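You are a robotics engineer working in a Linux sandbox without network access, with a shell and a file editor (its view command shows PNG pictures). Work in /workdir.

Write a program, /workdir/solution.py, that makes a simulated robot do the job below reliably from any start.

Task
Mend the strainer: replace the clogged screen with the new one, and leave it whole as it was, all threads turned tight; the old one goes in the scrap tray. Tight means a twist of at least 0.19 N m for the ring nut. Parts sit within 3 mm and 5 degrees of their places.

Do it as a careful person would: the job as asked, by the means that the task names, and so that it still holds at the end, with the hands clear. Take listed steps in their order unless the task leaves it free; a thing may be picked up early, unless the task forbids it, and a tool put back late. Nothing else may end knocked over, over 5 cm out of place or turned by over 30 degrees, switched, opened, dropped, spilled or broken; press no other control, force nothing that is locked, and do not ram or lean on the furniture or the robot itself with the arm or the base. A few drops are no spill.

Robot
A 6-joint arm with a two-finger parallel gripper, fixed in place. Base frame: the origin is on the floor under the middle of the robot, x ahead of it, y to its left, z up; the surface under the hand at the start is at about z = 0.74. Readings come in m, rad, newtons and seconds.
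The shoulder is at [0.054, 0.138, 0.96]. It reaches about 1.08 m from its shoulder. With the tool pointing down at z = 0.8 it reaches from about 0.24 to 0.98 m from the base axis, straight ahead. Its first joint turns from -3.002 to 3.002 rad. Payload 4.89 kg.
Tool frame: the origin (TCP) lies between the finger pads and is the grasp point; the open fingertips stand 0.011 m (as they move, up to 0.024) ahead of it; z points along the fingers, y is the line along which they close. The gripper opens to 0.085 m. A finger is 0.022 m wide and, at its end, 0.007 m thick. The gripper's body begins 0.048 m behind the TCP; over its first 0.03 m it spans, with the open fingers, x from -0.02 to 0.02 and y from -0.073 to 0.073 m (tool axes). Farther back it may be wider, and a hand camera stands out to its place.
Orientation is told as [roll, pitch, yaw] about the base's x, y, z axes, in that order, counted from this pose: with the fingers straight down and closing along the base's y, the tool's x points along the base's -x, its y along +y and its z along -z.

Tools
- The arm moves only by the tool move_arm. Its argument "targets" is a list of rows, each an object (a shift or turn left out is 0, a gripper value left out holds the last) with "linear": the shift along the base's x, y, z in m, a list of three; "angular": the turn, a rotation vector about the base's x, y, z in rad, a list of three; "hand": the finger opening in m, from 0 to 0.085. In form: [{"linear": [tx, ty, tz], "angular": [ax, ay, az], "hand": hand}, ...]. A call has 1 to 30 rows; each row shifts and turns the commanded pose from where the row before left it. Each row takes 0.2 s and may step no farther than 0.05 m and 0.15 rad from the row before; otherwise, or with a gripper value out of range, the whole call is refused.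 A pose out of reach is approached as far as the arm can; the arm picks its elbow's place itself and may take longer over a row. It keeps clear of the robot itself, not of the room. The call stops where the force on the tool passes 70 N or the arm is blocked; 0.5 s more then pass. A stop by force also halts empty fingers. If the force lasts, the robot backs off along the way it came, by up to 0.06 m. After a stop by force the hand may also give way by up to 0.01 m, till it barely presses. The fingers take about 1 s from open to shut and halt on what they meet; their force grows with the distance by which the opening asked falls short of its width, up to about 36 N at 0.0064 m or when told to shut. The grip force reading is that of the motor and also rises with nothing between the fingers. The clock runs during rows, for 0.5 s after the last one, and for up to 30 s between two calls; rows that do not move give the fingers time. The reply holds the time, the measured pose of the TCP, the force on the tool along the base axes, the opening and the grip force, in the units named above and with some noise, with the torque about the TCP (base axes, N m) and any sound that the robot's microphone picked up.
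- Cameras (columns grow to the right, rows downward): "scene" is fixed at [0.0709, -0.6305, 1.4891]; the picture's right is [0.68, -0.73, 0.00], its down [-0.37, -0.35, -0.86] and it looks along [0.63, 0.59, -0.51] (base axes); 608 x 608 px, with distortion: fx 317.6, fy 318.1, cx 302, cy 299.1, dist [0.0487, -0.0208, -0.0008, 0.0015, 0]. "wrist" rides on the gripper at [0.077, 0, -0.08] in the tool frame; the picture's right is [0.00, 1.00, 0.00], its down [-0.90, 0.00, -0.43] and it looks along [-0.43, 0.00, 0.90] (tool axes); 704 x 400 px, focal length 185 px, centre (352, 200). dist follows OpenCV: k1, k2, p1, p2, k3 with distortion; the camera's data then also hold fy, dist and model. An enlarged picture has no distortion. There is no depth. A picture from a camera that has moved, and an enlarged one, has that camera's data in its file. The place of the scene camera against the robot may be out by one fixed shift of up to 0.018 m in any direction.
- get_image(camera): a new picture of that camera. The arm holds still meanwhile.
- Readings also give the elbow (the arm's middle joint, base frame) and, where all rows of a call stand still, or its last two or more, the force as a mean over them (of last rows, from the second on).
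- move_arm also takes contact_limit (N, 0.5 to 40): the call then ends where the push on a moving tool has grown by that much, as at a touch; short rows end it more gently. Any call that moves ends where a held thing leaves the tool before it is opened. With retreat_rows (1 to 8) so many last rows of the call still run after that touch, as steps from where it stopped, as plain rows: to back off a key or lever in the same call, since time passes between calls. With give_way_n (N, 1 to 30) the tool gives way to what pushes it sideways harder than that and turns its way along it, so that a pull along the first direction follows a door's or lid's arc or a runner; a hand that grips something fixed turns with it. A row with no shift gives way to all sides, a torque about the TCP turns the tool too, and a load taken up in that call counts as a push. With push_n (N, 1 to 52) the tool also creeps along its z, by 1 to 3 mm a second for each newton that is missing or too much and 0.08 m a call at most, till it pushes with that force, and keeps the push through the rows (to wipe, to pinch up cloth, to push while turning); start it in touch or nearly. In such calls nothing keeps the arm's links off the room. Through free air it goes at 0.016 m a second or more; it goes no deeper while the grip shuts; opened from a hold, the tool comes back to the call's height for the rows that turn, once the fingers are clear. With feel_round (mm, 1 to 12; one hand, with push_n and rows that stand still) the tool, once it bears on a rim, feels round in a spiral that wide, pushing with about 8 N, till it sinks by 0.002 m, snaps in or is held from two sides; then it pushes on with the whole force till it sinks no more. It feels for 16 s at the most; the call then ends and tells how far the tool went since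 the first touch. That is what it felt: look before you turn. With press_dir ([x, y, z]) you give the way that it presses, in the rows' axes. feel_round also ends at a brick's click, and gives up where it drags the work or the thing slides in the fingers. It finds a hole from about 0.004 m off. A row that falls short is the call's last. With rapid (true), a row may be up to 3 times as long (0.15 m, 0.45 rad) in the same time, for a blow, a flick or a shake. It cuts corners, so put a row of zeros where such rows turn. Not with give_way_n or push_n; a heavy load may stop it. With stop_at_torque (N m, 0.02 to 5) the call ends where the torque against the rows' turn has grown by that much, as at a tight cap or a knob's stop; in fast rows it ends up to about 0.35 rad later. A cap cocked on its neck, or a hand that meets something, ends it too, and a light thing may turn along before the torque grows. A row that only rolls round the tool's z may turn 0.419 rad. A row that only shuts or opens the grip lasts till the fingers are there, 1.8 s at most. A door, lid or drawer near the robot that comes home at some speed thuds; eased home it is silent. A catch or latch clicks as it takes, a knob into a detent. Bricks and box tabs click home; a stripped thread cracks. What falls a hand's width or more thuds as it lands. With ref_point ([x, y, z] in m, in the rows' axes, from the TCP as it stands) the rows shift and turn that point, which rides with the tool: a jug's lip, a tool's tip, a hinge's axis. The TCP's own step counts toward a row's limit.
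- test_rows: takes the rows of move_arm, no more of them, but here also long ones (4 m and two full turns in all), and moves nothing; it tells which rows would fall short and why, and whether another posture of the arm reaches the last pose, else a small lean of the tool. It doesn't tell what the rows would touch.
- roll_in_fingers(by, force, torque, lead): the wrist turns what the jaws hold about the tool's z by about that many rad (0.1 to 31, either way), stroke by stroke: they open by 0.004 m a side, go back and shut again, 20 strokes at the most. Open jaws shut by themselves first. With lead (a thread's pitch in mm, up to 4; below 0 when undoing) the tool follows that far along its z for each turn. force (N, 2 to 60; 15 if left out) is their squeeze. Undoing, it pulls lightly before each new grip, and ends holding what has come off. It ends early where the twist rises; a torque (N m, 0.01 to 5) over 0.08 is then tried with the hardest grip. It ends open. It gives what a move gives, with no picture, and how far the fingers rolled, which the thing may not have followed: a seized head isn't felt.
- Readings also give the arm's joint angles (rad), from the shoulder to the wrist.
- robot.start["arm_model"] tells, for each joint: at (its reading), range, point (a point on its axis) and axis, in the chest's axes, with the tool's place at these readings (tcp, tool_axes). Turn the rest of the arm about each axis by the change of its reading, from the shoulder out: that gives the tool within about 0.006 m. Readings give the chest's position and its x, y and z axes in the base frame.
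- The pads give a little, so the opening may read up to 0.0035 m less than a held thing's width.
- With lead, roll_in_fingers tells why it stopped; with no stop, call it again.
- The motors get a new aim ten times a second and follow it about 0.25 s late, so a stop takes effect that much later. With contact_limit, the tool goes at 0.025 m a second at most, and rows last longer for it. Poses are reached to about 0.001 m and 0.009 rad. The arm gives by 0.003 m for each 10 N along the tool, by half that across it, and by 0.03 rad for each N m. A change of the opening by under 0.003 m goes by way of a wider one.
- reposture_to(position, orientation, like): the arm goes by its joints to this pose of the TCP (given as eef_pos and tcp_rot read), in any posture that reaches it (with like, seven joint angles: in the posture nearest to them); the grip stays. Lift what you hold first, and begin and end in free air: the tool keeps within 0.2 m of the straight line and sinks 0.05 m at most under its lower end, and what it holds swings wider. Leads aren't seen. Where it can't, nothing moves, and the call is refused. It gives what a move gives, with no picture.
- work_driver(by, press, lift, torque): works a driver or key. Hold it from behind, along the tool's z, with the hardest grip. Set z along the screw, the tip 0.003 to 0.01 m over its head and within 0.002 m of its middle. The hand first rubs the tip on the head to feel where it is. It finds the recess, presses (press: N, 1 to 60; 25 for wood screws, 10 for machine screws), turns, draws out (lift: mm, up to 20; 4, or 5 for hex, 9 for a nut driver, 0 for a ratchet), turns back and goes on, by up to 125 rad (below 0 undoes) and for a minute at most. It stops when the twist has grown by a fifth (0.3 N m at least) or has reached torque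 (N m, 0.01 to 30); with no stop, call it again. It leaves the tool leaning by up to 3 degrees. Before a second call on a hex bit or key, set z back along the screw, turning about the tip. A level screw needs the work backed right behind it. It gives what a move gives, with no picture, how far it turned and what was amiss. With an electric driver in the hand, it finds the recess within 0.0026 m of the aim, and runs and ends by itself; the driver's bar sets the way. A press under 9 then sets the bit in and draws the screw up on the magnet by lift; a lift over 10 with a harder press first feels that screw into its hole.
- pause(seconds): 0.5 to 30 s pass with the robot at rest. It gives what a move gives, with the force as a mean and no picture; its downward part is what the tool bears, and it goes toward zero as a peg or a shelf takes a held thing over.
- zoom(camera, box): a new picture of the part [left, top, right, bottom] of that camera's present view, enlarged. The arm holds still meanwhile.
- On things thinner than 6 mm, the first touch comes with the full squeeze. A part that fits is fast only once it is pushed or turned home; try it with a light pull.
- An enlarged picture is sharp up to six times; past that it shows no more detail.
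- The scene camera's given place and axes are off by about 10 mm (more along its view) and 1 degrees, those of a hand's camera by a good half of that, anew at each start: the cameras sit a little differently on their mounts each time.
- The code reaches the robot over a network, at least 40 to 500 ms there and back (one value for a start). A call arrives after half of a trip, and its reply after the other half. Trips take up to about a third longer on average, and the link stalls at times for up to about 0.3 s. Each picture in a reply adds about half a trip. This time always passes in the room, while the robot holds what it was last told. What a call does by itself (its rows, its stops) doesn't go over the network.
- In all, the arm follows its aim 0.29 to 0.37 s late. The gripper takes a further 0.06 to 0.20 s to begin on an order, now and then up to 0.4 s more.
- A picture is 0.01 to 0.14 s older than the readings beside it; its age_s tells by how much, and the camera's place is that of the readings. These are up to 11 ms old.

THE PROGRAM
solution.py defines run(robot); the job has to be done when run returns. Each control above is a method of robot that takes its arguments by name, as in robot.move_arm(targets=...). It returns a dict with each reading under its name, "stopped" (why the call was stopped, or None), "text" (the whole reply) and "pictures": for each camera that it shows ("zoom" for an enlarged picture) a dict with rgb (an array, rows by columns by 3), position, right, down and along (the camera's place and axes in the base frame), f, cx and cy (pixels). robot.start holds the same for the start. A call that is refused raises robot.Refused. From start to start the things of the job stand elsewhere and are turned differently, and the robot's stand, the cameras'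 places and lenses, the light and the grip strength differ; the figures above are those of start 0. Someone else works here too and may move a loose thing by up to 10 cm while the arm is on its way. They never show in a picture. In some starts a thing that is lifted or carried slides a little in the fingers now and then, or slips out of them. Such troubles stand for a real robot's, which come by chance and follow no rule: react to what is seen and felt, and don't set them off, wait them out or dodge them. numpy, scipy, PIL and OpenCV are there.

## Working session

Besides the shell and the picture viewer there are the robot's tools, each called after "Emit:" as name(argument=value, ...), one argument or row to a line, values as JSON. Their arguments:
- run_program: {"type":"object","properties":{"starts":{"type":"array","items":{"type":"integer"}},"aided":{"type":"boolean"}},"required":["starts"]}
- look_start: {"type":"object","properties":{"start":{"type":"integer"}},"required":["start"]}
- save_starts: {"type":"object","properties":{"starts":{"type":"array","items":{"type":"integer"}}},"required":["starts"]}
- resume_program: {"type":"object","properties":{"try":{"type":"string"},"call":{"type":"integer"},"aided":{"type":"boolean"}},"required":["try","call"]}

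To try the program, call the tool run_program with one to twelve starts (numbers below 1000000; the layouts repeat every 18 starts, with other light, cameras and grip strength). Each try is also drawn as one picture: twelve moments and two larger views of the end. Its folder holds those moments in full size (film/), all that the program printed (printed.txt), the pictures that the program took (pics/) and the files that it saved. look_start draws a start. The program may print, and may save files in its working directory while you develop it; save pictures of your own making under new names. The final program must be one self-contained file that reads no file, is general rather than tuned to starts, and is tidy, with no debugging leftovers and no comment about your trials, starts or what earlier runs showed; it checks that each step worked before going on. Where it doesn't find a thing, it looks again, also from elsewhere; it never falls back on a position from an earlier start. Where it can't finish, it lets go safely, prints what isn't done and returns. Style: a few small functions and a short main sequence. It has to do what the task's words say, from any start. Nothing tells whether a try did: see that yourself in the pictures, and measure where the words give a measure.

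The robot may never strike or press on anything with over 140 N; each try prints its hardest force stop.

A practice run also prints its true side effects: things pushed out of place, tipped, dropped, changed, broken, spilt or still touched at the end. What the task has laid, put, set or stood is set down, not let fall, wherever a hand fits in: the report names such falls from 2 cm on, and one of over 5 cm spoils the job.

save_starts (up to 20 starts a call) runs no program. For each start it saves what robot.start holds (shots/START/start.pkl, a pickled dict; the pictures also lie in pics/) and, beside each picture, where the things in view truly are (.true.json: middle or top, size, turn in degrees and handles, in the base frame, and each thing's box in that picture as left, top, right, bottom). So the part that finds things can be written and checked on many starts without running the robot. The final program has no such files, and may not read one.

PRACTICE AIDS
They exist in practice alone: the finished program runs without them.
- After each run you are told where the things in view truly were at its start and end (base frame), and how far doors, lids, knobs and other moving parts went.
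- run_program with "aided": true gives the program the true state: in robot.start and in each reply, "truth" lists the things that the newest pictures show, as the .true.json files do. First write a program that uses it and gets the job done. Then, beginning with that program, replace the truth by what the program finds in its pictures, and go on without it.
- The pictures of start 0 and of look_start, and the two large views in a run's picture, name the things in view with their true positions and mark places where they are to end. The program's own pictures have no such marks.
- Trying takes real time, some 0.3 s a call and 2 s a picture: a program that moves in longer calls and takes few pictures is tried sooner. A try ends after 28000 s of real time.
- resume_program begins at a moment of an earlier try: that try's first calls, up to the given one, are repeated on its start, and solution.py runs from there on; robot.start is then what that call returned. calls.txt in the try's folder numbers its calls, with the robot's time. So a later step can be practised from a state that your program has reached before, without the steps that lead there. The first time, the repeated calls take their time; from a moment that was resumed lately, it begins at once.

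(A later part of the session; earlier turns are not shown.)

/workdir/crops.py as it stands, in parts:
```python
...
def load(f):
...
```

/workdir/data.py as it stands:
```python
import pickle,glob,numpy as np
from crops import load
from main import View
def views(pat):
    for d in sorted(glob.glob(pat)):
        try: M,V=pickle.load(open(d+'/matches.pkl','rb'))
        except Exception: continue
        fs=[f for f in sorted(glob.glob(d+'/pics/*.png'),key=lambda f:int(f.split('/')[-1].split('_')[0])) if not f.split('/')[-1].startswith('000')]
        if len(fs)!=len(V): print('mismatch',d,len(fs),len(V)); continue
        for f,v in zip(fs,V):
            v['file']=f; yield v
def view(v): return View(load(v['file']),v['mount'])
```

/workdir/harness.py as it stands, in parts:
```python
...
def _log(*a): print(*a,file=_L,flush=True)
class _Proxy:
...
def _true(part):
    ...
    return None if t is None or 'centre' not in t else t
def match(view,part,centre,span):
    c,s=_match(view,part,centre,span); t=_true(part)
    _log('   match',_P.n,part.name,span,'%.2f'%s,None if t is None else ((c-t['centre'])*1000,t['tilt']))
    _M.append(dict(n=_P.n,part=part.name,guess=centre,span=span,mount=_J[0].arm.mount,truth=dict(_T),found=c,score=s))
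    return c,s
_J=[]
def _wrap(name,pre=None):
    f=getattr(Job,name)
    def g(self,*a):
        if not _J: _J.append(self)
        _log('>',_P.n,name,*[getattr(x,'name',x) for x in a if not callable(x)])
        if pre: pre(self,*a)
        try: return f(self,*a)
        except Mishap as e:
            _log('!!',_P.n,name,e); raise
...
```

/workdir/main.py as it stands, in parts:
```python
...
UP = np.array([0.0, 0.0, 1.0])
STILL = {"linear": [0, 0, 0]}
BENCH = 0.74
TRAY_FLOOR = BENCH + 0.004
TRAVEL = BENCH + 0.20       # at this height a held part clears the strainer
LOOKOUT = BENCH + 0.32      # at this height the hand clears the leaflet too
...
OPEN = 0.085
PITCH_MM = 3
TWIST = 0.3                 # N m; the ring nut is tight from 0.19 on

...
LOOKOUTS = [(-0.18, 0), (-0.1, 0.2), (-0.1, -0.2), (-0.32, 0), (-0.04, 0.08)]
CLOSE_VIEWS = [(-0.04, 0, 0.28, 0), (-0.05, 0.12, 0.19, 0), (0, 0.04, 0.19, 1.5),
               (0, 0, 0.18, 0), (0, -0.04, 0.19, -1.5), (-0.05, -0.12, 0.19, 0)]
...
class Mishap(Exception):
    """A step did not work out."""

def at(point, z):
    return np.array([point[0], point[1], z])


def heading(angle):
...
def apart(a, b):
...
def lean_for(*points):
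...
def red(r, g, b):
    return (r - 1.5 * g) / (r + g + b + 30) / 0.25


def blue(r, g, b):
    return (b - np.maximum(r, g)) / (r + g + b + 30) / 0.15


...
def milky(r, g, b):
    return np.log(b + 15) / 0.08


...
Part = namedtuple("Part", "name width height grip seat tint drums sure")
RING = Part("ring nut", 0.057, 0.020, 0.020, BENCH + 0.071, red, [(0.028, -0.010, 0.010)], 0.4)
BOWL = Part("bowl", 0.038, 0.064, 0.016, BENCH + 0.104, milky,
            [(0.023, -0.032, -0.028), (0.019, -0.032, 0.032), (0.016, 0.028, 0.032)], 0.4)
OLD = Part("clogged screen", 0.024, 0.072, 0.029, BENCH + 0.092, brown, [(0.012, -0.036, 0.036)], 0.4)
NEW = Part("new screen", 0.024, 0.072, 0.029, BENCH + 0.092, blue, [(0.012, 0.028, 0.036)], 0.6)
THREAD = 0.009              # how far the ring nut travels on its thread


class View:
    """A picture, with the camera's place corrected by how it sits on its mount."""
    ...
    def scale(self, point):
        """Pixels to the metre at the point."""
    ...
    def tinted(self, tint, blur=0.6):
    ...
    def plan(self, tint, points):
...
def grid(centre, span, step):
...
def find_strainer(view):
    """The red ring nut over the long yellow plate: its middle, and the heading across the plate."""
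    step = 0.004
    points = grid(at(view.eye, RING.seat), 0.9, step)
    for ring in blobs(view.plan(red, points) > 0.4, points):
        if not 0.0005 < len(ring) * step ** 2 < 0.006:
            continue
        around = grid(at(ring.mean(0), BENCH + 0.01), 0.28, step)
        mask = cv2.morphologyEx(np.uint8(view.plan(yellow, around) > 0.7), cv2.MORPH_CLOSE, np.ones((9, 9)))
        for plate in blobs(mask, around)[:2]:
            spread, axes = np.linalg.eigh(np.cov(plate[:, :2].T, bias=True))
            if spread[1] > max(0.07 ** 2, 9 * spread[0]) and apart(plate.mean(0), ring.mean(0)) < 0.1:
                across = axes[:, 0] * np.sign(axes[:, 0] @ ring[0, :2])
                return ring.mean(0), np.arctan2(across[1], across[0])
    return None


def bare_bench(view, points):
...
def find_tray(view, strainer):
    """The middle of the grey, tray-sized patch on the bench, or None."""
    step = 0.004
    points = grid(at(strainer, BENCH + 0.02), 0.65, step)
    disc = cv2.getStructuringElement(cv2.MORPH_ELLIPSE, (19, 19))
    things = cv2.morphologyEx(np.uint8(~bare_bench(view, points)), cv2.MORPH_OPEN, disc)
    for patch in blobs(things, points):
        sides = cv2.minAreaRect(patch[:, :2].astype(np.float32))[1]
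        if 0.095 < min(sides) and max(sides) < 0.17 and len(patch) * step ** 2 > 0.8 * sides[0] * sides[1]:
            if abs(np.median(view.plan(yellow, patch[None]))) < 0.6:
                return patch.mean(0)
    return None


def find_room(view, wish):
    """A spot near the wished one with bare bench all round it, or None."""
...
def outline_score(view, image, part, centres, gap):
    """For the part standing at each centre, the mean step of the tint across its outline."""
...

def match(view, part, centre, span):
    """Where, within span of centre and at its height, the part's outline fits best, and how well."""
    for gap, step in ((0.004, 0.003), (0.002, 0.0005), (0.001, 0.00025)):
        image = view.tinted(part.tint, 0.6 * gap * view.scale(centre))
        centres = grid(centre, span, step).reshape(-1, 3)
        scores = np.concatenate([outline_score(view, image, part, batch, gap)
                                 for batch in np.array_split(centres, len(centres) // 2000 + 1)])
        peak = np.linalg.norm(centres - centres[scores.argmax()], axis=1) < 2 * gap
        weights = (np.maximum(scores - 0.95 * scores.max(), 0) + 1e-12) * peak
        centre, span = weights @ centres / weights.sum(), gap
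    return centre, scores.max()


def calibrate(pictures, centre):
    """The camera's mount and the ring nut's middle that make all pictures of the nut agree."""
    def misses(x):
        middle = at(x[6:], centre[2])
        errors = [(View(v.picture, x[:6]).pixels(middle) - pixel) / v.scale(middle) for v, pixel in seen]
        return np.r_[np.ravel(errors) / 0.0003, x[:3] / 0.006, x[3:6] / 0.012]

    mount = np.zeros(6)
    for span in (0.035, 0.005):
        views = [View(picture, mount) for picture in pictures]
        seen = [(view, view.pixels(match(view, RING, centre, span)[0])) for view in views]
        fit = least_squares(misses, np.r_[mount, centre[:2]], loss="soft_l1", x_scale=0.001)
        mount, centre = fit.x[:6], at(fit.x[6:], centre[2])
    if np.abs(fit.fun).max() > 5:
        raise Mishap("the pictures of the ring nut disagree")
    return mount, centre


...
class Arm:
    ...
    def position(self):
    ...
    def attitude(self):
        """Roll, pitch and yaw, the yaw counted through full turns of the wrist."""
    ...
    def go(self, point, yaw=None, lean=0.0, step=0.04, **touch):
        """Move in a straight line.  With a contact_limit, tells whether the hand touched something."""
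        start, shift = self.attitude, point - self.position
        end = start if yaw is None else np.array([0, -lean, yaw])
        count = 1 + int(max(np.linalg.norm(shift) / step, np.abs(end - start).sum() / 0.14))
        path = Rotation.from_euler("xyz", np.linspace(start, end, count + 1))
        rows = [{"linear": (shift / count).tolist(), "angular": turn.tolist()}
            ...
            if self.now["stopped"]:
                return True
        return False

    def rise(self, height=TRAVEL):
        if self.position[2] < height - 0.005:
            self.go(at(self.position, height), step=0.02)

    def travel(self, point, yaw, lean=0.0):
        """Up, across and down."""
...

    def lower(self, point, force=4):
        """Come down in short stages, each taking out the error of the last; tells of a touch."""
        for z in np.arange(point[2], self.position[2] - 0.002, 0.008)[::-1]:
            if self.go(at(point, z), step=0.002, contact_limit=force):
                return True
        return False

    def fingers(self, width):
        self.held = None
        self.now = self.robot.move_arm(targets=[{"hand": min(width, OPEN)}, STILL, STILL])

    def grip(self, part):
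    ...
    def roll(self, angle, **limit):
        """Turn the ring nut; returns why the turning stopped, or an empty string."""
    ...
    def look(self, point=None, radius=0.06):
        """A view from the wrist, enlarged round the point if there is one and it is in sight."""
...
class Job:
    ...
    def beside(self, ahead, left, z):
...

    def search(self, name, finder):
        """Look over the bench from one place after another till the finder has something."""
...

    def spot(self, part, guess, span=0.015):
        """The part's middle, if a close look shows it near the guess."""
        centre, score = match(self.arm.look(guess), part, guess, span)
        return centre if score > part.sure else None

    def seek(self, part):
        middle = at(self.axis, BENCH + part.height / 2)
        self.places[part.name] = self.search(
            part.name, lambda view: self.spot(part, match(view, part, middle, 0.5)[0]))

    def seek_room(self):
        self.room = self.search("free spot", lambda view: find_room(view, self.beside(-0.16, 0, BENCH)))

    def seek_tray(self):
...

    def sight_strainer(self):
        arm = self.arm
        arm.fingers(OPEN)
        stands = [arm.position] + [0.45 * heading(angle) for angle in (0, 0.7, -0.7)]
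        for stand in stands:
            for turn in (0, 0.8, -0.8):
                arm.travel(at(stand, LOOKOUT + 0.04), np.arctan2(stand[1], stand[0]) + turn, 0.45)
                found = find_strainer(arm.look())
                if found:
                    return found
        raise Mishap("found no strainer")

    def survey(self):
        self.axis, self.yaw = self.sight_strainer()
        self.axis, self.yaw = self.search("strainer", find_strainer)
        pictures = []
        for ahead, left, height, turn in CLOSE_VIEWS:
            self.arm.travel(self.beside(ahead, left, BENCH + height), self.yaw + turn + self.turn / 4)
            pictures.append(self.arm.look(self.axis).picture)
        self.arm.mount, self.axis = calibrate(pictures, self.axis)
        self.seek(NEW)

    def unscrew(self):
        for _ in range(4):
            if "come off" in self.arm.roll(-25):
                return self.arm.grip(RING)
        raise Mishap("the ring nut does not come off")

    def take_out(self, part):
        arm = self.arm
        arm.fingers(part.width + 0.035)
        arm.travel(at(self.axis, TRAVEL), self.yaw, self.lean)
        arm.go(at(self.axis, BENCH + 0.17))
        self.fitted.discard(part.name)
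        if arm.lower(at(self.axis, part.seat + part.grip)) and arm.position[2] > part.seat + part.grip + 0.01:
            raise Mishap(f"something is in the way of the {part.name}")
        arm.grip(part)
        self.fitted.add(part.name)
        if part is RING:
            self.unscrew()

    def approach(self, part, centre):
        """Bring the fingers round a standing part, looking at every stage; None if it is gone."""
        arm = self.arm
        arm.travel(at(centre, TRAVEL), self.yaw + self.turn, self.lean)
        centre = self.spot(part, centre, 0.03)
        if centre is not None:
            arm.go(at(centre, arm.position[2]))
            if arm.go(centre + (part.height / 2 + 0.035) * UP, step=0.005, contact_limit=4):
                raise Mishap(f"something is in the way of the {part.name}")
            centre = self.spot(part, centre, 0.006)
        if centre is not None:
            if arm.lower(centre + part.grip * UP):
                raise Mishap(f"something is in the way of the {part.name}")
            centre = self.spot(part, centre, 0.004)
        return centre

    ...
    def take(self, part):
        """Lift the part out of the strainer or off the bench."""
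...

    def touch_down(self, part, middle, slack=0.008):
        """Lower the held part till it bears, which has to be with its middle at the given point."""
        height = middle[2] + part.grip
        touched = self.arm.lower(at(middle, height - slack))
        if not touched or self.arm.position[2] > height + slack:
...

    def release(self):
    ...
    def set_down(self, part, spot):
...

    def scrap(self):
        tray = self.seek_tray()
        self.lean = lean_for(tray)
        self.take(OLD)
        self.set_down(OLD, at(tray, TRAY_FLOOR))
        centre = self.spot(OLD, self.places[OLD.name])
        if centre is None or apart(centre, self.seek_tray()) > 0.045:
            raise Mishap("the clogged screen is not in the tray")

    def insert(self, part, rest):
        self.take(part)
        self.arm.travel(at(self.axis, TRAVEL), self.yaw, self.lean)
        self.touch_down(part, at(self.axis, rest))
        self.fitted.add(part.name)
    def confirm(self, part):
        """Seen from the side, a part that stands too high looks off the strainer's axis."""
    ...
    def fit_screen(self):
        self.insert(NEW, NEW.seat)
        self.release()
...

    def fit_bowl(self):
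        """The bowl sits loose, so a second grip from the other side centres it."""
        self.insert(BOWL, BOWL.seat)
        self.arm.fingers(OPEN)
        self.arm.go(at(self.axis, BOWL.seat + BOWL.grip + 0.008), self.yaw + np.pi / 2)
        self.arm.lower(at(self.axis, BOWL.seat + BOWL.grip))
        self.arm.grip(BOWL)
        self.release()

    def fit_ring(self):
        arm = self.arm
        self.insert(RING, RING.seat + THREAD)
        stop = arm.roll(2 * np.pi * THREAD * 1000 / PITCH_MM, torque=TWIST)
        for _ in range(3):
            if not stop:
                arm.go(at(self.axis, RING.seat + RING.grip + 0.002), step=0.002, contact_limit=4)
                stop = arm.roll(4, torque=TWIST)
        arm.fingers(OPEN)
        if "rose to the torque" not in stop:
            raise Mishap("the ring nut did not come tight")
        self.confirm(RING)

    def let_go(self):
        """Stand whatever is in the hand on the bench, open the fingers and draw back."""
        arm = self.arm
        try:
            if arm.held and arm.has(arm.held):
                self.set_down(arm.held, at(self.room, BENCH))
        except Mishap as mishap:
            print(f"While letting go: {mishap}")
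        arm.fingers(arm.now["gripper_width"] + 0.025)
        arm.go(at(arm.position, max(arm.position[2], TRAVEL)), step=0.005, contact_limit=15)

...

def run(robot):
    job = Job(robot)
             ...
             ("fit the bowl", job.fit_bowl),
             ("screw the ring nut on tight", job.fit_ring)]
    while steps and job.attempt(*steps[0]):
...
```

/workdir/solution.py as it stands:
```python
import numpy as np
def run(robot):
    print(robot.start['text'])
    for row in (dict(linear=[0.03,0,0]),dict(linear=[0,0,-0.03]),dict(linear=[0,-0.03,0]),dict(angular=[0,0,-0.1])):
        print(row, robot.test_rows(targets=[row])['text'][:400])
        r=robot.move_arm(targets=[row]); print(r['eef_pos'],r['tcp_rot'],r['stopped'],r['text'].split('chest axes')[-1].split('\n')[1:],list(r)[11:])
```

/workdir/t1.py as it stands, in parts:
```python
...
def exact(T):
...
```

```bash
cd /workdir && python - <<'E'
s=open('main.py').read()
def rep(a,b,n=1):
    global s
    assert s.count(a)>=1,a
    s=s.replace(a,b)
rep("    return np.log(b + 15) / 0.08","    return (np.log(b + 15) - 0.75 * np.log(g + 15)) / 0.04")
rep("[(0.023, -0.032, -0.028), (0.019, -0.032, 0.032), (0.016, 0.028, 0.032)], 0.4)","[(0.023, -0.032, -0.029), (0.0187, -0.029, 0.028), (0.0145, 0.0275, 0.0275)], 0.45)")
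# match with candidate list
old=s[s.index("def match("):s.index("def calibrate(")]
rep(old,'''def match(view, part, centres):
    """Where, among or close by the given centres, the part's outline fits best, and how well."""
    for gap in (0.004, 0.002, 0.001):
        centres = centres.reshape(-1, 3)
        image = view.tinted(part.tint, 0.6 * gap * view.scale(centres.mean(0)))
        scores = np.concatenate([outline_score(view, image, part, batch, gap)
                                 for batch in np.array_split(centres, len(centres) // 2000 + 1)])
        peak = np.linalg.norm(centres - centres[scores.argmax()], axis=1) < 2 * gap
        weights = (np.maximum(scores - 0.95 * scores.max(), 0) + 1e-12) * peak
        centre = weights @ centres / weights.sum()
        centres = grid(centre, gap, gap / 8)
    return centre, scores.max()


def find_standing(view, part, strainer):
    """The likeliest place of the part among all those with some bare bench round them."""
    points = grid(at(strainer, BENCH), 0.5, 0.003)
    likely = cv2.blur(np.float32(bare_bench(view, points)), (33, 33)) > 0.25
    return match(view, part, points[likely] + part.height / 2 * UP)[0] if likely.any() else None


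''')
rep("match(view, RING, centre, span)[0]","match(view, RING, grid(centre, span, 0.003))[0]")
rep("for span in (0.035, 0.005)","for span in (0.036, 0.006)")
old=s[s.index("    def spot("):s.index("    def seek_room(")]
rep(old,'''    def spot(self, part, guess, span=0.015):
        """The part's middle, if a close look shows it near the guess."""
        if guess is None:
            return None
        centre, score = match(self.arm.look(guess), part, grid(guess, span, 0.003))
        return centre if score > part.sure else None

    def seek(self, part):
        self.places[part.name] = self.search(
            part.name, lambda view: self.spot(part, find_standing(view, part, self.axis)))

''')
rep("centre = self.spot(part, centre, 0.004)","centre = self.spot(part, centre, 0.003)")
# tray
rep('''    """The middle of the grey, tray-sized patch on the bench, or None."""''','''    """The middle of the grey, tray-sized patch on the bench and whether the clogged screen is in it."""''')
rep("                return patch.mean(0)\n","""                inner = grid(at(patch.mean(0), TRAY_FLOOR + OLD.width / 2), 0.04, step)
                return patch.mean(0), (view.plan(brown, inner) > 1.1).sum() * step ** 2 > 0.0002
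""")
old=s[s.index("    def scrap("):s.index("    def insert(")]
rep(old,'''    def scrap(self):
        tray, scrapped = self.seek_tray()
        if not scrapped:
            self.lean = lean_for(tray)
            self.take(OLD)
            self.set_down(OLD, at(tray, TRAY_FLOOR))
            if not self.seek_tray()[1]:
                raise Mishap("the clogged screen is not in the tray")

''')
# survey
old=s[s.index("    def sight_strainer("):s.index("    def survey(")]
rep(old,'''    def sight_strainer(self):
        """Look round from places in front of the robot, well clear of the masts at its sides."""
        arm = self.arm
        arm.fingers(OPEN)
        nearest = np.clip(np.arctan2(arm.position[1], arm.position[0]), -0.7, 0.7)
        for bearing in (nearest, 0.4, -0.4):
            stand = at(0.55 * heading(bearing), LOOKOUT + 0.04)
            arm.travel(stand)
            for turn in (0, 0.7, -0.7):
                arm.go(stand, bearing + turn, 0.4)
                found = find_strainer(arm.look())
                if found:
                    return found
        raise Mishap("found no strainer")

''')
rep("def travel(self, point, yaw, lean=0.0):","def travel(self, point, yaw=None, lean=0.0):")
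rep('''                return True
        return False

    def fingers''','''                return True
            if apart(self.position, point) > 0.006:
                raise Mishap("the hand does not reach the place")
        return False

    def fingers''')
rep("def touch_down(self, part, middle, slack=0.008):","def touch_down(self, part, middle, slack=0.008, force=4):")
rep("self.arm.lower(at(middle, height - slack))","self.arm.lower(at(middle, height - slack), force)")
rep("def insert(self, part, rest):","def insert(self, part, rest, force=4):")
rep("self.touch_down(part, at(self.axis, rest))","self.touch_down(part, at(self.axis, rest), force=force)")
rep("self.insert(NEW, NEW.seat)","self.insert(NEW, NEW.seat, force=10)")
open('main.py','w').write(s)
h=open('harness.py').read()
h=h.replace("def match(view,part,centre,span):\n    c,s=_match(view,part,centre,span); t=_true(part)","def match(view,part,cs):\n    c,s=_match(view,part,cs); t=_true(part); centre=None; span=cs.size//3")
h=h.replace("def g(self,*a):","def g(self,*a,**k):").replace("return f(self,*a)","return f(self,*a,**k)")
h=h.replace("def run(robot):",'''_go=Arm.go
def _go2(self,point,*a,**k):
    r=_go(self,point,*a,**k)
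    if k.get('step')==0.002: _E.append((self.position-point)[:2]*1000)
    elif _E: _log('   stages',np.array(_E).T.round(1).tolist()); _E.clear()
    return r
_E=[]; Arm.go=_go2
def run(robot):''')
open('harness.py','w').write(h)
E
cat > t9.py <<'E'
from main import *
from data import *
import time
np.set_printoptions(precision=2,suppress=True,linewidth=200)
V=[v for v in views('runs/015_*') if v['name']=='get_image' and v['tcp'][2]>1.04 and v['axis'] is not None and v['mount'].any()]
res={}
for v in V:
    w=view(v); T=v['truth']; r=find_tray(w,v['axis']); t=T['scrap tray']; t=t.get('centre',t.get('top'))
    isin=apart(T['clogged screen']['centre'],t)<0.05
    if r is not None:
        b=w.plan(brown,grid(at(r[0],0.756),0.04,0.004)); res.setdefault(('brown',bool(isin)),[]).append((round(float((b>1.1).sum()*0.16),1),round(float(b.max()),1)))
    res.setdefault('tray',[]).append(r is not None and apart(r[0],t)<0.015 and r[1]==isin)
for k,x in res.items(): print(k,sorted(x)[:6],sorted(x)[-4:],len(x))
for part,name in((BOWL,'strainer bowl'),(RING,'ring nut'),(NEW,'new screen')):
    o=[];t=time.time()
    for v in V[::3]:
        if name in v['now'] and v['truth'][name]['centre'][2]<0.78:
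            c=find_standing(view(v),part,v['axis']); o.append(int(1000*apart(c,v['truth'][name]['centre'])))
    print(name,o,(time.time()-t)/len(o))
E
python t9.py; cat main.py harness.py > solution.py
```

```text
('brown', False) [(0.0, -0.1), (0.0, -0.1), (0.0, -0.1), (0.0, -0.0), (0.0, -0.0), (0.0, -0.0)] [(0.0, 0.2), (0.0, 0.3), (0.0, 0.3), (0.0, 0.3)] 66
tray [np.True_, np.True_, np.True_, np.True_, np.True_, np.True_] [np.True_, np.True_, np.True_, np.True_] 85
('brown', True) [(6.4, 2.2), (6.4, 2.2), (10.1, 2.1), (10.1, 2.2), (10.2, 2.2), (10.4, 2.2)] [(12.0, 2.2), (13.1, 2.2), (14.2, 2.2), (14.2, 2.2)] 19
strainer bowl [0, 1, 1, 515, 0, 1, 0, 1, 1, 0, 0, 0, 1, 1] 5.477587768009731
ring nut [1, 1, 2, 1, 1, 2, 1, 0, 1, 1, 1, 0, 0, 0, 0, 1, 0, 0] 2.586224595705668
new screen [2, 2, 2, 1, 1, 2, 2, 1, 1, 2, 268, 268, 2, 2, 0, 109, 0, 0, 0, 0, 1, 2, 126, 1, 106, 106] 2.32941328562223
```

```bash
cd /workdir && python - <<'E'
s=open('main.py').read()
s=s.replace("    return (r - 1.5 * g) / (r + g + b + 30) / 0.25","    return np.maximum(r - 1.5 * g, 0) / (r + g + b + 30) / 0.15")
s=s.replace("    return (b - np.maximum(r, g)) / (r + g + b + 30) / 0.15","    return np.maximum(b - np.maximum(r, g), 0) / (r + g + b + 30) / 0.15")
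s=s.replace("view.plan(red, points) > 0.4","view.plan(red, points) > 0.7")
open('main.py','w').write(s)
E
cat > t10.py <<'E'
from main import *
from data import *
from t1 import exact
import itertools
np.set_printoptions(precision=2,suppress=True,linewidth=200)
A=list(views('runs/015_*'))
for d,g in itertools.groupby(A,key=lambda v:v['file'].split('/')[1]):
    g=list(g); Z=[v for v in g if v['name']=='zoom']
    if not Z: continue
    S,f,l=exact(Z[0]['truth']); m,c=calibrate([load(v['file']) for v in Z[:6]],S+[0.01,0.01,0])
    o=[]
    for part,name in((RING,'ring nut'),(NEW,'new screen')):
        r=[(match(View(load(v['file']),m),part,grid(np.array(v['truth'][name]['centre']),0.006,0.003)),v['truth'][name]['centre']) for v in Z[6:] if apart(v['truth'][name]['centre'],v['tcp'])<0.01 or v is Z[-1] and part is RING or v is Z[6] and part is NEW]
        o+=[np.array([s for (p,s),t in r]),max(apart(p-t,c-S) for (p,s),t in r).round(4)*1000]
    print(d,(c-S)[:2]*1000,(c-Z[-1]['axis'])[:2]*1000,*o)
V=[v for v in A if v['name']=='get_image' and v['tcp'][2]>1.04 and v['axis'] is not None and v['mount'].any()]
print([int(1000*apart(find_standing(view(v),NEW,v['axis']),v['truth']['new screen']['centre'])) for v in V[::3] if 'new screen' in v['now'] and v['truth']['new screen']['centre'][2]<0.78])
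E
python t10.py; cat main.py harness.py > solution.py
```

```text
015_start2 [-0.29 -0.41] [0.1  0.01] [0.73 0.8  0.8  0.54] 1.6 [0.87 0.84 0.81 0.77] 2.4
015_start21 [0.83 0.66] [0.08 0.  ] [0.77 0.83 0.82 0.61] 1.0 [0.81 0.77 0.74 0.67] 0.7
015_start22 [-1.07 -0.06] [0.07 0.  ] [0.75 0.79 0.78 0.57] 0.8 [0.8  0.81 0.77 0.68] 0.4
015_start23 [-0.12  0.2 ] [ 0.05 -0.01] [0.76 0.8  0.79 0.62] 0.3 [0.8  0.8  0.78 0.75] 1.0
015_start24 [-0.91 -0.15] [ 0.02 -0.04] [0.68 0.76 0.75 0.64] 0.6 [0.75 0.77 0.73 0.64] 1.0
015_start25 [-0.29 -0.1 ] [ 0.01 -0.04] [0.78 0.8  0.78 0.64] 0.8 [0.83 0.8  0.78 0.74] 0.5
015_start26 [0.35 0.66] [ 0.02 -0.1 ] [0.77 0.83 0.82 0.65] 0.4 [0.85 0.84 0.82 0.75] 0.8
015_start28 [-0.12  0.78] [ 0.03 -0.02] [0.69 0.75 0.71 0.62] 1.4 [0.84 0.82 0.78 0.73] 0.9
015_start31 [-0.6   0.29] [ 0.03 -0.02] [0.78 0.83 0.81 0.65] 0.9 [0.8  0.83 0.8  0.73] 1.4
015_start32 [1.25 0.13] [ 0.08 -0.05] [0.81 0.84 0.84 0.66] 0.7 [0.86 0.83 0.8  0.75 0.83 0.81 0.75] 1.1
015_start33 [-0.25 -0.3 ] [0.08 0.01] [0.79 0.8  0.81 0.57] 0.9 [0.78 0.77 0.73 0.66] 1.7
[3, 3, 3, 1, 1, 2, 2, 1, 2, 2, 1, 2, 2, 2, 0, 0, 0, 0, 0, 2, 2, 2, 2, 1, 1, 1]
```

```bash
cd /workdir && sed -i 's/red, \[(0.028, -0.010, 0.010)\], 0.4)/red, [(0.028, -0.010, 0.010)], 0.35)/; s/blue, \[(0.012, 0.028, 0.036)\], 0.6)/blue, [(0.012, 0.028, 0.036)], 0.5)/' main.py && grep -n "Part(" main.py && cat main.py harness.py > solution.py
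```

```text
79:RING = Part("ring nut", 0.057, 0.020, 0.020, BENCH + 0.071, red, [(0.028, -0.010, 0.010)], 0.35)
80:BOWL = Part("bowl", 0.038, 0.064, 0.016, BENCH + 0.104, milky,
82:OLD = Part("clogged screen", 0.024, 0.072, 0.029, BENCH + 0.092, brown, [(0.012, -0.036, 0.036)], 0.4)
83:NEW = Part("new screen", 0.024, 0.072, 0.029, BENCH + 0.092, blue, [(0.012, 0.028, 0.036)], 0.5)
```

Emit:
run_program(
  starts=[27,34,35,37,38,39,40,41,42,43,44,45],
  aided=true,
)

```text
start 27: the program ran to its end; ended at 649 s after 265 calls; force stops 0; side effects: none; picture: runs/017_start27/film.png
truly, at the start (base frame, m): new screen middle [0.503, 0.649, 0.776], turned -26.0 degrees; strainer bowl middle [0.557, 0.699, 0.844], turned -45.0 degrees; ring nut middle [0.557, 0.699, 0.811], turned -45.0 degrees; clogged screen middle [0.557, 0.699, 0.832], turned -45.0 degrees; scrap tray top [0.762, 0.423, 0.744], turned -45.0 degrees
truly, at the end (base frame, m): new screen middle [0.558, 0.699, 0.832], turned -26.0 degrees; strainer bowl middle [0.558, 0.699, 0.844], turned -44.0 degrees; ring nut middle [0.557, 0.699, 0.811], turned -43.0 degrees; clogged screen middle [0.771, 0.419, 0.78], turned -44.0 degrees; scrap tray top [0.762, 0.423, 0.744], turned -45.0 degrees; leaflet middle [0.628, 0.925, 0.873], turned -34.0 degrees
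The strainer is mended.

start 34: the program ran to its end; ended at 683 s after 264 calls; force stops 0; side effects: none; picture: runs/017_start34/film.png
truly, at the start (base frame, m): new screen middle [0.323, 0.683, 0.776], turned -85.0 degrees; strainer bowl middle [0.557, 0.628, 0.844], turned -45.0 degrees; ring nut middle [0.557, 0.628, 0.811], turned -45.0 degrees; clogged screen middle [0.557, 0.628, 0.832], turned -45.0 degrees; scrap tray top [0.762, 0.352, 0.744], turned -45.0 degrees
truly, at the end (base frame, m): new screen middle [0.556, 0.628, 0.832], turned -85.0 degrees; strainer bowl middle [0.558, 0.628, 0.844], turned -44.0 degrees; ring nut middle [0.557, 0.628, 0.811], turned 168.0 degrees; clogged screen middle [0.765, 0.346, 0.78], turned -45.0 degrees; scrap tray top [0.762, 0.352, 0.744], turned -45.0 degrees; leaflet middle [0.698, 0.824, 0.873], turned -25.0 degrees
The strainer is mended.

start 35: the program ran to its end; ended at 633 s after 263 calls; force stops 0; side effects: none; picture: runs/017_start35/film.png
truly, at the start (base frame, m): new screen middle [0.305, 0.323, 0.776], turned 69.0 degrees; strainer bowl middle [0.557, 0.486, 0.844], turned -45.0 degrees; ring nut middle [0.557, 0.486, 0.811], turned -45.0 degrees; clogged screen middle [0.557, 0.486, 0.832], turned -45.0 degrees; scrap tray top [0.762, 0.211, 0.744], turned -45.0 degrees; scrap tray middle [0.762, 0.211, 0.755], turned -45.0 degrees
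truly, at the end (base frame, m): new screen middle [0.557, 0.485, 0.832], turned 68.0 degrees; strainer bowl middle [0.558, 0.486, 0.844], turned -45.0 degrees; ring nut middle [0.557, 0.486, 0.811], turned -41.0 degrees; clogged screen middle [0.768, 0.204, 0.78], turned -45.0 degrees; scrap tray top [0.762, 0.211, 0.744], turned -45.0 degrees; leaflet middle [0.721, 0.668, 0.873], turned -34.0 degrees
The strainer is mended.

start 37: the program ran to its end; ended at 660 s after 260 calls; force stops 0; side effects: none; picture: runs/017_start37/film.png
truly, at the start (base frame, m): new screen middle [0.523, 0.464, 0.776], turned -163.0 degrees; strainer bowl middle [0.663, 0.522, 0.844], turned -45.0 degrees; ring nut middle [0.663, 0.522, 0.811], turned -45.0 degrees; clogged screen middle [0.663, 0.522, 0.832], turned -45.0 degrees; scrap tray top [0.868, 0.246, 0.744], turned -45.0 degrees
truly, at the end (base frame, m): new screen middle [0.664, 0.522, 0.832], turned -164.0 degrees; strainer bowl middle [0.664, 0.522, 0.844], turned -45.0 degrees; ring nut middle [0.663, 0.522, 0.811], turned -91.0 degrees; clogged screen middle [0.875, 0.24, 0.78], turned -45.0 degrees; scrap tray top [0.868, 0.246, 0.744], turned -45.0 degrees; leaflet middle [0.906, 0.663, 0.873], turned -52.0 degrees
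The strainer is mended.

start 38: the program ran to its end; ended at 639 s after 262 calls; force stops 0; side effects: none; picture: runs/017_start38/film.png
truly, at the start (base frame, m): new screen middle [0.306, 0.692, 0.776], turned 136.0 degrees; strainer bowl middle [0.628, 0.628, 0.844], turned -45.0 degrees; ring nut middle [0.628, 0.628, 0.811], turned -45.0 degrees; clogged screen middle [0.628, 0.628, 0.832], turned -45.0 degrees; scrap tray top [0.833, 0.352, 0.744], turned -45.0 degrees
truly, at the end (base frame, m): new screen middle [0.629, 0.628, 0.832], turned 136.0 degrees; strainer bowl middle [0.628, 0.628, 0.844], turned -45.0 degrees; ring nut middle [0.628, 0.628, 0.811], turned 154.0 degrees; clogged screen middle [0.839, 0.348, 0.78], turned -45.0 degrees; scrap tray top [0.833, 0.352, 0.744], turned -45.0 degrees; leaflet middle [0.823, 0.766, 0.873], turned -56.0 degrees
The strainer is mended.

start 39: the program ran to its end; ended at 638 s after 262 calls; force stops 0; side effects: none; picture: runs/017_start39/film.png
truly, at the start (base frame, m): new screen middle [0.327, 0.75, 0.776], turned 33.0 degrees; strainer bowl middle [0.593, 0.663, 0.844], turned -45.0 degrees; ring nut middle [0.593, 0.663, 0.811], turned -45.0 degrees; clogged screen middle [0.593, 0.663, 0.832], turned -45.0 degrees; scrap tray top [0.798, 0.387, 0.744], turned -45.0 degrees
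truly, at the end (base frame, m): new screen middle [0.593, 0.663, 0.832], turned 33.0 degrees; strainer bowl middle [0.593, 0.663, 0.844], turned -45.0 degrees; ring nut middle [0.593, 0.663, 0.811], turned -87.0 degrees; clogged screen middle [0.804, 0.382, 0.78], turned -45.0 degrees; scrap tray top [0.798, 0.387, 0.744], turned -45.0 degrees; leaflet middle [0.861, 0.747, 0.873], turned -53.0 degrees
The strainer is mended.

start 40: the program ran to its end; ended at 654 s after 262 calls; force stops 0; side effects: none; picture: runs/017_start40/film.png
truly, at the start (base frame, m): new screen middle [0.399, 0.459, 0.776], turned -89.0 degrees; strainer bowl middle [0.451, 0.593, 0.844], turned -45.0 degrees; ring nut middle [0.451, 0.593, 0.811], turned -45.0 degrees; clogged screen middle [0.451, 0.593, 0.832], turned -45.0 degrees; scrap tray top [0.656, 0.317, 0.744], turned -45.0 degrees
truly, at the end (base frame, m): new screen middle [0.451, 0.593, 0.832], turned -89.0 degrees; strainer bowl middle [0.452, 0.592, 0.844], turned -45.0 degrees; ring nut middle [0.451, 0.593, 0.811], turned 167.0 degrees; clogged screen middle [0.661, 0.313, 0.78], turned -45.0 degrees; scrap tray top [0.656, 0.317, 0.744], turned -45.0 degrees; leaflet middle [0.519, 0.818, 0.873], turned -31.0 degrees
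The strainer is mended.

start 41: the program ran to its end; ended at 624 s after 264 calls; force stops 0; side effects: none; picture: runs/017_start41/film.png
truly, at the start (base frame, m): new screen middle [0.525, 0.646, 0.776], turned -80.0 degrees; strainer bowl middle [0.628, 0.628, 0.844], turned -45.0 degrees; ring nut middle [0.628, 0.628, 0.811], turned -45.0 degrees; clogged screen middle [0.628, 0.628, 0.832], turned -45.0 degrees; scrap tray top [0.833, 0.352, 0.744], turned -45.0 degrees
truly, at the end (base frame, m): new screen middle [0.628, 0.629, 0.832], turned -80.0 degrees; strainer bowl middle [0.628, 0.629, 0.844], turned -44.0 degrees; ring nut middle [0.628, 0.628, 0.811], turned -40.0 degrees; clogged screen middle [0.839, 0.346, 0.78], turned -45.0 degrees; scrap tray top [0.833, 0.352, 0.744], turned -45.0 degrees; leaflet middle [0.886, 0.807, 0.873], turned -47.0 degrees
The strainer is mended.

start 42: the program ran to its end; ended at 669 s after 259 calls; force stops 0; side effects: none; picture: runs/017_start42/film.png
truly, at the start (base frame, m): new screen middle [0.555, 0.683, 0.776], turned 163.0 degrees; strainer bowl middle [0.522, 0.593, 0.844], turned -45.0 degrees; ring nut middle [0.522, 0.593, 0.811], turned -45.0 degrees; clogged screen middle [0.522, 0.593, 0.832], turned -45.0 degrees; scrap tray top [0.727, 0.317, 0.744], turned -45.0 degrees
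truly, at the end (base frame, m): new screen middle [0.522, 0.593, 0.832], turned 164.0 degrees; strainer bowl middle [0.523, 0.592, 0.844], turned -45.0 degrees; ring nut middle [0.522, 0.593, 0.811], turned 137.0 degrees; clogged screen middle [0.732, 0.311, 0.78], turned -45.0 degrees; scrap tray top [0.727, 0.317, 0.744], turned -45.0 degrees; leaflet middle [0.782, 0.704, 0.873], turned -55.0 degrees
The strainer is mended.

start 43: the program ran to its end; ended at 711 s after 259 calls; force stops 0; side effects: none; picture: runs/017_start43/film.png
truly, at the start (base frame, m): new screen middle [0.328, 0.677, 0.776], turned 161.0 degrees; strainer bowl middle [0.557, 0.557, 0.844], turned -45.0 degrees; ring nut middle [0.557, 0.557, 0.811], turned -45.0 degrees; clogged screen middle [0.557, 0.557, 0.832], turned -45.0 degrees; scrap tray top [0.762, 0.281, 0.744], turned -45.0 degrees
truly, at the end (base frame, m): new screen middle [0.558, 0.558, 0.832], turned 162.0 degrees; strainer bowl middle [0.557, 0.558, 0.844], turned -45.0 degrees; ring nut middle [0.557, 0.557, 0.811], turned -43.0 degrees; clogged screen middle [0.768, 0.276, 0.78], turned -46.0 degrees; scrap tray top [0.762, 0.281, 0.744], turned -45.0 degrees; leaflet middle [0.722, 0.774, 0.873], turned -40.0 degrees
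The strainer is mended.

start 44: the program ran to its end; ended at 606 s after 261 calls; force stops 0; side effects: none; picture: runs/017_start44/film.png
truly, at the start (base frame, m): new screen middle [0.577, 0.386, 0.776], turned -136.0 degrees; strainer bowl middle [0.699, 0.557, 0.844], turned -45.0 degrees; ring nut middle [0.699, 0.557, 0.811], turned -45.0 degrees; clogged screen middle [0.699, 0.557, 0.832], turned -45.0 degrees; scrap tray top [0.904, 0.282, 0.744], turned -45.0 degrees
truly, at the end (base frame, m): new screen middle [0.698, 0.557, 0.832], turned -136.0 degrees; strainer bowl middle [0.699, 0.558, 0.844], turned -50.0 degrees; ring nut middle [0.699, 0.557, 0.811], turned -44.0 degrees; clogged screen middle [0.91, 0.273, 0.78], turned -46.0 degrees; scrap tray top [0.904, 0.282, 0.744], turned -45.0 degrees; leaflet middle [0.953, 0.638, 0.873], turned -57.0 degrees
The strainer is mended.

start 45: the program ran to its end; ended at 611 s after 265 calls; force stops 0; side effects: none; picture: runs/017_start45/film.png
truly, at the start (base frame, m): new screen middle [0.503, 0.649, 0.776], turned -26.0 degrees; strainer bowl middle [0.557, 0.699, 0.844], turned -45.0 degrees; ring nut middle [0.557, 0.699, 0.811], turned -45.0 degrees; clogged screen middle [0.557, 0.699, 0.832], turned -45.0 degrees
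truly, at the end (base frame, m): new screen middle [0.558, 0.698, 0.832], turned -26.0 degrees; strainer bowl middle [0.558, 0.699, 0.844], turned -46.0 degrees; ring nut middle [0.557, 0.699, 0.811], turned -43.0 degrees; clogged screen middle [0.77, 0.415, 0.78], turned -44.0 degrees; scrap tray top [0.762, 0.423, 0.744], turned -45.0 degrees; leaflet middle [0.629, 0.925, 0.873], turned -34.0 degrees
The strainer is mended.
```

```bash
cd /workdir && python ana.py 017 | cut -c1-250; grep -h -B1 stages runs/017_start34/log.txt | grep stages | cut -c1-260; grep "roll_in" runs/017_start{34,38,42}/log.txt | cut -c14-230
```

```text
start27 rolls -15.202 -6.283 18.326 0.506 | bowl 0.61 0.64 0.68 | ['slide bowl [-0.6  0.   2. ] 0']
start34 rolls -12.06 -9.425 18.326 2.251 | bowl 0.86 0.89 0.85 | []
start35 rolls -15.027 -6.283 18.5 0.349 | bowl 0.78 0.78 0.74 | ['slide bowl [-2.2 -2.2  0.2] 0']
start37 rolls -11.886 -9.425 18.675 0.663 | bowl 0.73 0.71 0.73 | ['slide ring nut [ 0.1  0.2 -3. ] 1', 'slide bowl [-1.5 -2.2  0.1] 0']
start38 rolls -15.027 -6.283 18.5 3.176 | bowl 0.65 0.65 0.69 | ['slide ring nut [ 0.5 -0.2 -2.3] 1', 'slide ring nut [ 1.9  0.9 -0.2] 0']
start39 rolls -12.06 -9.425 18.326 1.501 | bowl 0.76 0.78 0.74 | ['slide ring nut [ 0.4  1.  -3.7] 1']
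start40 rolls -12.06 -9.425 18.326 2.234 | bowl 0.84 0.87 0.84 | []
start41 rolls -12.06 -9.425 18.5 0.541 | bowl 0.81 0.81 0.77 | ['slide ring nut [ 0.7  0.1 -4. ] 0']
start42 rolls -12.06 -9.425 18.326 3.543 | bowl 0.71 0.71 0.71 | ['slide ring nut [ 0.4 -0.3 -3.1] 0']
start43 rolls -11.886 -9.425 18.5 0.401 | bowl 0.80 0.80 0.77 | ['slide ring nut [-0.7 -0.3 -2.4] 1']
start44 rolls -15.027 -6.283 18.5 0.628 | bowl 0.69 0.68 0.70 | ['slide ring nut [ 0.6  0.3 -2.5] 1']
start45 rolls -15.202 -6.283 18.326 0.332 | bowl 0.75 0.74 0.74 | []
   stages [[0.1, -0.5, -0.6, 0.2, -0.4, 0.6, 0.1, 0.1, 0.6, -0.2], [0.5, -0.6, 0.8, 0.4, -0.7, 0.6, -0.6, -0.6, 0.3, -0.4]]
   stages [[-0.0, 0.8, 0.4, -0.2, -0.3], [0.7, -0.3, -0.3, 0.4, 0.2]]
   stages [[0.4, -0.5, 0.1, -0.7, 0.8, -0.4, 0.1], [0.4, -0.6, -0.2, 0.6, -0.4, 1.4, -2.1]]
   stages [[0.6, -0.3, 0.1, -0.1], [0.2, -0.2, 0.3, -0.0]]
   stages [[0.2, -0.0, -0.0, 0.3, -0.5, 0.9], [-1.8, -0.4, -0.1, -0.6, -0.2, 0.3]]
   stages [[0.4, -2.0, 1.1, 0.2, 0.1], [0.4, 0.1, -0.3, -0.0, 0.1]]
   stages [[-0.4, -0.3, 0.8, -0.1, 0.1, -0.2, -0.3], [0.2, 0.1, -0.2, -0.1, 0.0, -0.3, -0.4]]
   stages [[0.5, 0.2, 0.3, -0.6, 0.2, -0.4, 1.6, -0.9, -0.1, -0.0, 0.1], [0.2, -0.4, -0.2, 0.0, -0.1, 0.4, -0.2, -0.5, 0.3, 0.5, -0.4]]
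   stages [[-1.1, -0.3, 0.7, -0.1, 0.4, -0.5, -0.6, 0.4], [-0.3, 0.7, -0.9, 0.0, 0.4, 1.0, -1.4, 0.6]]
   stages [[0.5, 0.5, 0.3, -1.1, -0.0, 0.8, -0.4, 0.1, -0.0, 0.4, 0.5], [0.7, -0.8, 0.7, 0.1, -0.2, -1.0, 1.0, -0.4, -0.3, 0.4, 0.4]]
   stages [[-0.1], [0.2]]
   stages [[0.4, -0.4, 0.9, 0.6, -0.7], [1.0, -0.5, 0.4, -0.1, -0.3]]
   stages [[0.2, 0.7, -0.1, 0.5, -0.0, 0.1, 0.6, -0.9, 0.1, -0.1, 0.2, 0.5, 0.3, 0.5], [-0.9, 0.0, -0.8, 0.9, 0.4, -0.1, -1.0, 0.5, 0.2, -0.1, 0.3, -0.6, 0.0, -1.1]]
t34/log.txt:62 roll_in_fingers 155.9 [0.5576, 0.6285, 0.8376] [0.0, -0.002, -2.88] [-0.6, -0.8, -0.1] 0.0706  ['fingers rolled: -12.06', 'strokes: 6']
t34/log.txt:63 roll_in_fingers 203.1 [0.5561, 0.6281, 0.8468] [-0.002, 0.0, -2.888] [-0.1, 0.4, 0.3] 0.0569 it has come off its thread and is still held ['fingers rolled: -9.425', 'strokes: 4']
t34/log.txt:256 roll_in_fingers 645.4 [0.5569, 0.6281, 0.8361] [0.009, -0.005, -1.841] [-0.1, -1.0, -0.1] 0.0707  ['fingers rolled: 18.326', 'strokes: 7']
t34/log.txt:258 roll_in_fingers 673.3 [0.5574, 0.6279, 0.8325] [-0.009, -0.01, -0.799] [0.3, -0.8, 0.0] 0.0707 the twist at the wrist rose to the torque asked for ['fingers rolled: 2.251', 'strokes: 3']
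t38/log.txt:62 roll_in_fingers 155.6 [0.628, 0.6278, 0.84] [-0.005, -0.002, -3.049] [0.5, -0.7, 0.6] 0.0708  ['fingers rolled: -15.027', 'strokes: 7']
t38/log.txt:63 roll_in_fingers 187.7 [0.6275, 0.628, 0.8484] [0.005, 0.0, -3.046] [0.9, -0.2, 0.4] 0.0569 it has come off its thread and is still held ['fingers rolled: -6.283', 'strokes: 3']
t38/log.txt:254 roll_in_fingers 595.6 [0.6279, 0.6278, 0.8352] [-0.002, 0.002, -2.0] [-0.2, -0.3, 0.4] 0.0709  ['fingers rolled: 18.5', 'strokes: 7']
t38/log.txt:256 roll_in_fingers 631.6 [0.6281, 0.6283, 0.8319] [-0.002, 0.003, 0.997] [0.5, -0.3, -0.3] 0.0705 the twist at the wrist rose to the torque asked for ['fingers rolled: 3.176', 'strokes: 4']
t42/log.txt:62 roll_in_fingers 149.6 [0.5221, 0.593, 0.838] [0.005, 0.002, -2.864] [-0.1, -0.3, -0.6] 0.0707  ['fingers rolled: -12.06', 'strokes: 6']
t42/log.txt:63 roll_in_fingers 197.5 [0.5216, 0.5928, 0.8483] [0.003, 0.0, -2.857] [-0.5, -0.1, 0.6] 0.0567 it has come off its thread and is still held ['fingers rolled: -9.425', 'strokes: 4']
t42/log.txt:251 roll_in_fingers 623.1 [0.5219, 0.5925, 0.8344] [-0.004, -0.012, -1.818] [0.5, -0.4, -0.3] 0.0714  ['fingers rolled: 18.326', 'strokes: 7']
t42/log.txt:253 roll_in_fingers 661.0 [0.5218, 0.5928, 0.8328] [-0.004, 0.008, 0.545] [0.4, -0.7, 0.9] 0.0703 the twist at the wrist rose to the torque asked for ['fingers rolled: 3.543', 'strokes: 4']
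```

```bash
cd /workdir && python - <<'E'
s=open('main.py').read()
def rep(a,b):
    global s
    assert s.count(a)==1,(s.count(a),a)
    s=s.replace(a,b)
def between(a,b,new):
    rep(s[s.index(a):s.index(b)],new)
rep('0.057, 0.020, 0.020, BENCH','0.057, 0.020, 0.015, BENCH')
rep('THREAD = 0.009              # how far the ring nut travels on its thread\n','')
rep('PITCH_MM = 3\n','LOWEST = BENCH + 0.091      # any lower over the strainer and the palm meets the bowl\nTHREAD = 0.009              # how far the ring nut travels on its thread\nPITCH_MM = 3\n')
rep('grid(at(strainer, BENCH + 0.02), 0.65, step)','grid(at(strainer, BENCH + 0.028), 0.65, step)')
between('    def lower(','    def fingers(','''    def lower(self, point, force=4):
        """Come down in short stages, each halving the sideways error; tells of a touch."""
        for z in np.arange(point[2], self.position[2] - 0.002, 0.008)[::-1]:
            if self.go(at((point + self.position) / 2, z), step=0.002, contact_limit=force):
                return True
        if np.linalg.norm(self.position - point) > 0.006:
            raise Mishap("the hand does not reach the place")
        return False

''')
between('    def search(','    def sight_strainer(','''    def search(self, finder):
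        """Look over the bench from one place after another till the finder has something."""
        for ahead, left in LOOKOUTS:
            self.arm.travel(self.beside(ahead, left, LOOKOUT), self.yaw, 0.15)
            found = finder(self.arm.look())
            if found is not None:
                return found
        return None

    def spot(self, part, guess, span=0.015):
        """The part's middle, if a close look shows it near the guess."""
        if guess is None:
            return None
        centre, score = match(self.arm.look(guess), part, grid(guess, span, 0.003))
        return centre if score > part.sure else None

    def seek(self, part):
        return self.search(lambda view: self.spot(part, find_standing(view, part, self.axis)))

    def seek_tray(self):
        return need(self.search(lambda view: find_tray(view, self.axis)), "scrap tray")

''')
rep('def at(point, z):','''def need(found, name):
    if found is None:
        raise Mishap(f"found no {name}")
    return found


def at(point, z):''')
between('    def survey(','    def touch_down(','''    def survey(self):
        self.axis, self.yaw = self.sight_strainer()
        self.axis, self.yaw = need(self.search(find_strainer), "strainer")
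        pictures = []
        for ahead, left, height, turn in CLOSE_VIEWS:
            self.arm.travel(self.beside(ahead, left, BENCH + height), self.yaw + turn)
            pictures.append(self.arm.look(self.axis).picture)
        self.arm.mount, self.axis = calibrate(pictures, self.axis)
        self.places[NEW.name] = need(self.seek(NEW), NEW.name)

    def unscrew(self):
        for _ in range(4):
            if "come off" in self.arm.roll(-12):
                return self.arm.grip(RING)
            self.arm.lower(at(self.axis, LOWEST))
        raise Mishap("the ring nut does not come off")

    def grip_fitted(self, part, turn=0.0):
        """Close the fingers on a part that sits in the strainer."""
        arm, height = self.arm, max(part.seat + part.grip, LOWEST)
        arm.fingers(part.width + 0.035)
        arm.travel(at(self.axis, BENCH + 0.17), self.yaw + turn, self.lean)
        if arm.lower(at(self.axis, height)) and arm.position[2] > height + 0.01:
            raise Mishap(f"something is in the way of the {part.name}")
        arm.grip(part)

    def take_out(self, part):
        wish = self.beside(-0.16, 0, BENCH)
        self.room = need(self.search(lambda view: find_room(view, wish)), "free spot")
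        self.fitted.discard(part.name)
        self.grip_fitted(part)
        self.fitted.add(part.name)
        if part is RING:
            self.unscrew()

    def approach(self, part, centre):
        """Bring the fingers round a standing part, looking at every stage; None if it is gone."""
        arm = self.arm
        arm.travel(at(centre, TRAVEL), self.yaw + self.turn, self.lean)
        centre = self.spot(part, centre, 0.03)
        if centre is not None:
            arm.go(at(centre, arm.position[2]))
        for height in (part.height / 2 + 0.035, part.grip):
            if centre is not None and arm.lower(centre + height * UP):
                raise Mishap(f"something is in the way of the {part.name}")
            centre = self.spot(part, centre, 0.003)
        return centre

    def pick_up(self, part):
        """Close the fingers on a part that stands on the bench; False if it is not to be seen there."""
        for _ in range(4):
            self.arm.fingers(part.width + 0.035)
            centre = self.places.pop(part.name) if part.name in self.places else self.seek(part)
            if centre is None:
                return False
            self.lean = lean_for(centre)
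            centre = self.approach(part, centre)
            if centre is not None:
                if apart(centre, self.arm.position) > 0.001:
                    self.arm.go(centre + part.grip * UP, step=0.002)
                self.places[part.name] = self.room = centre
                self.arm.grip(part)
                return True
        raise Mishap(f"lost sight of the {part.name}")

    def take(self, part):
        """Lift the part off the bench or out of the strainer."""
        if part.name in self.fitted or not self.pick_up(part):
            self.take_out(part)
        if self.arm.go(at(self.arm.position, TRAVEL), step=0.005, contact_limit=10):
            raise Mishap(f"the {part.name} does not lift freely")

''')
between('    def fit_bowl(','    def let_go(','''    def fit_bowl(self):
        self.lean = 0.0
        self.insert(BOWL, BOWL.seat)
        self.release()

    def centre_bowl(self):
        """The bowl sits loose, so a grip from each side brings it onto the axis."""
        for turn in (np.pi / 2, 0):
            self.grip_fitted(BOWL, turn)
            self.release()

    def tighten(self):
        arm = self.arm
        arm.fingers(OPEN)
        for height, angle in ((THREAD, 2 * np.pi * THREAD * 1000 / PITCH_MM), (0, 4), (0, 4), (0, 4)):
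            arm.go(at(self.axis, LOWEST + 0.001 + height), step=0.002, contact_limit=4)
            if "rose to the torque" in arm.roll(angle, torque=TWIST):
                return arm.fingers(OPEN)
        raise Mishap("the ring nut did not come tight")

    def fit_ring(self):
        self.lean = 0.0
        if RING.name not in self.fitted:
            self.centre_bowl()
        self.insert(RING, RING.seat + THREAD)
        self.tighten()
        self.confirm(RING)

    def draw_back(self):
        self.arm.travel(self.beside(*LOOKOUTS[0], LOOKOUT), self.yaw)

''')
rep('''job.fit_ring)]''','''job.fit_ring),
             ("draw the hand back", job.draw_back)]''')
open('main.py','w').write(s)
h=open('harness.py').read()
h=h.replace("elif _E: _log('   stages',np.array(_E).T.round(1).tolist()); _E.clear()","elif _E: _log('   stages',np.array(_E).T.round(1).tolist()); _E.clear()").replace("_E.append((self.position-point)[:2]*1000)","_E.append((self.position-_TG[0])[:2]*1000)")
h=h.replace("_E=[]; Arm.go=_go2","""_E=[]; Arm.go=_go2; _TG=[0]; _lo=Arm.lower
def _lo2(self,p,*a,**k):
    _TG[0]=p; return _lo(self,p,*a,**k)
Arm.lower=_lo2""")
open('harness.py','w').write(h)
open('inj1.py','w').write('''
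# ===== fault injection: first grip of each part on the bench is off along the tool's x =====
_grip=Arm.grip; _done=set(); _run2=run
def _grip2(self,part):
    if self.position[2]<0.815 and part.name not in _done:
        _done.add(part.name); d=_rng.choice([-1,1])*_rng.uniform(0.003,0.007)
        _log('!! inject',part.name,round(d*1000,1))
        self.go(self.position+d*heading(self.attitude[2]),step=0.002)
    return _grip(self,part)
Arm.grip=_grip2
def run(robot):
    global _rng
    _rng=np.random.default_rng(int(abs(robot.start['eef_pos'][0])*1e4))
    _run2(robot)
    job=_J[0]; arm=job.arm; job.lean=0
    _P.get_image(camera='wrist'); _log('!! end',{k[:5]:(np.array(t['centre'])-at(job.axis,0)).round(3).tolist() for k,t in _T.items() if 'centre' in t and k[:4] in('ring','stra','new ')})
    job.grip_fitted(RING); o=[]
    for i in range(12):
        r=robot.move_arm(targets=[dict(angular=[0,0,0.012]),STILL,STILL]); o.append(r['moment'][2])
    _log('!! undo',np.round(o,2).tolist()); arm.now=r; arm.fingers(OPEN); arm.rise()
''')
E
cat main.py harness.py inj1.py > solution.py; python -c "import main"
```

```text
(no output)
```

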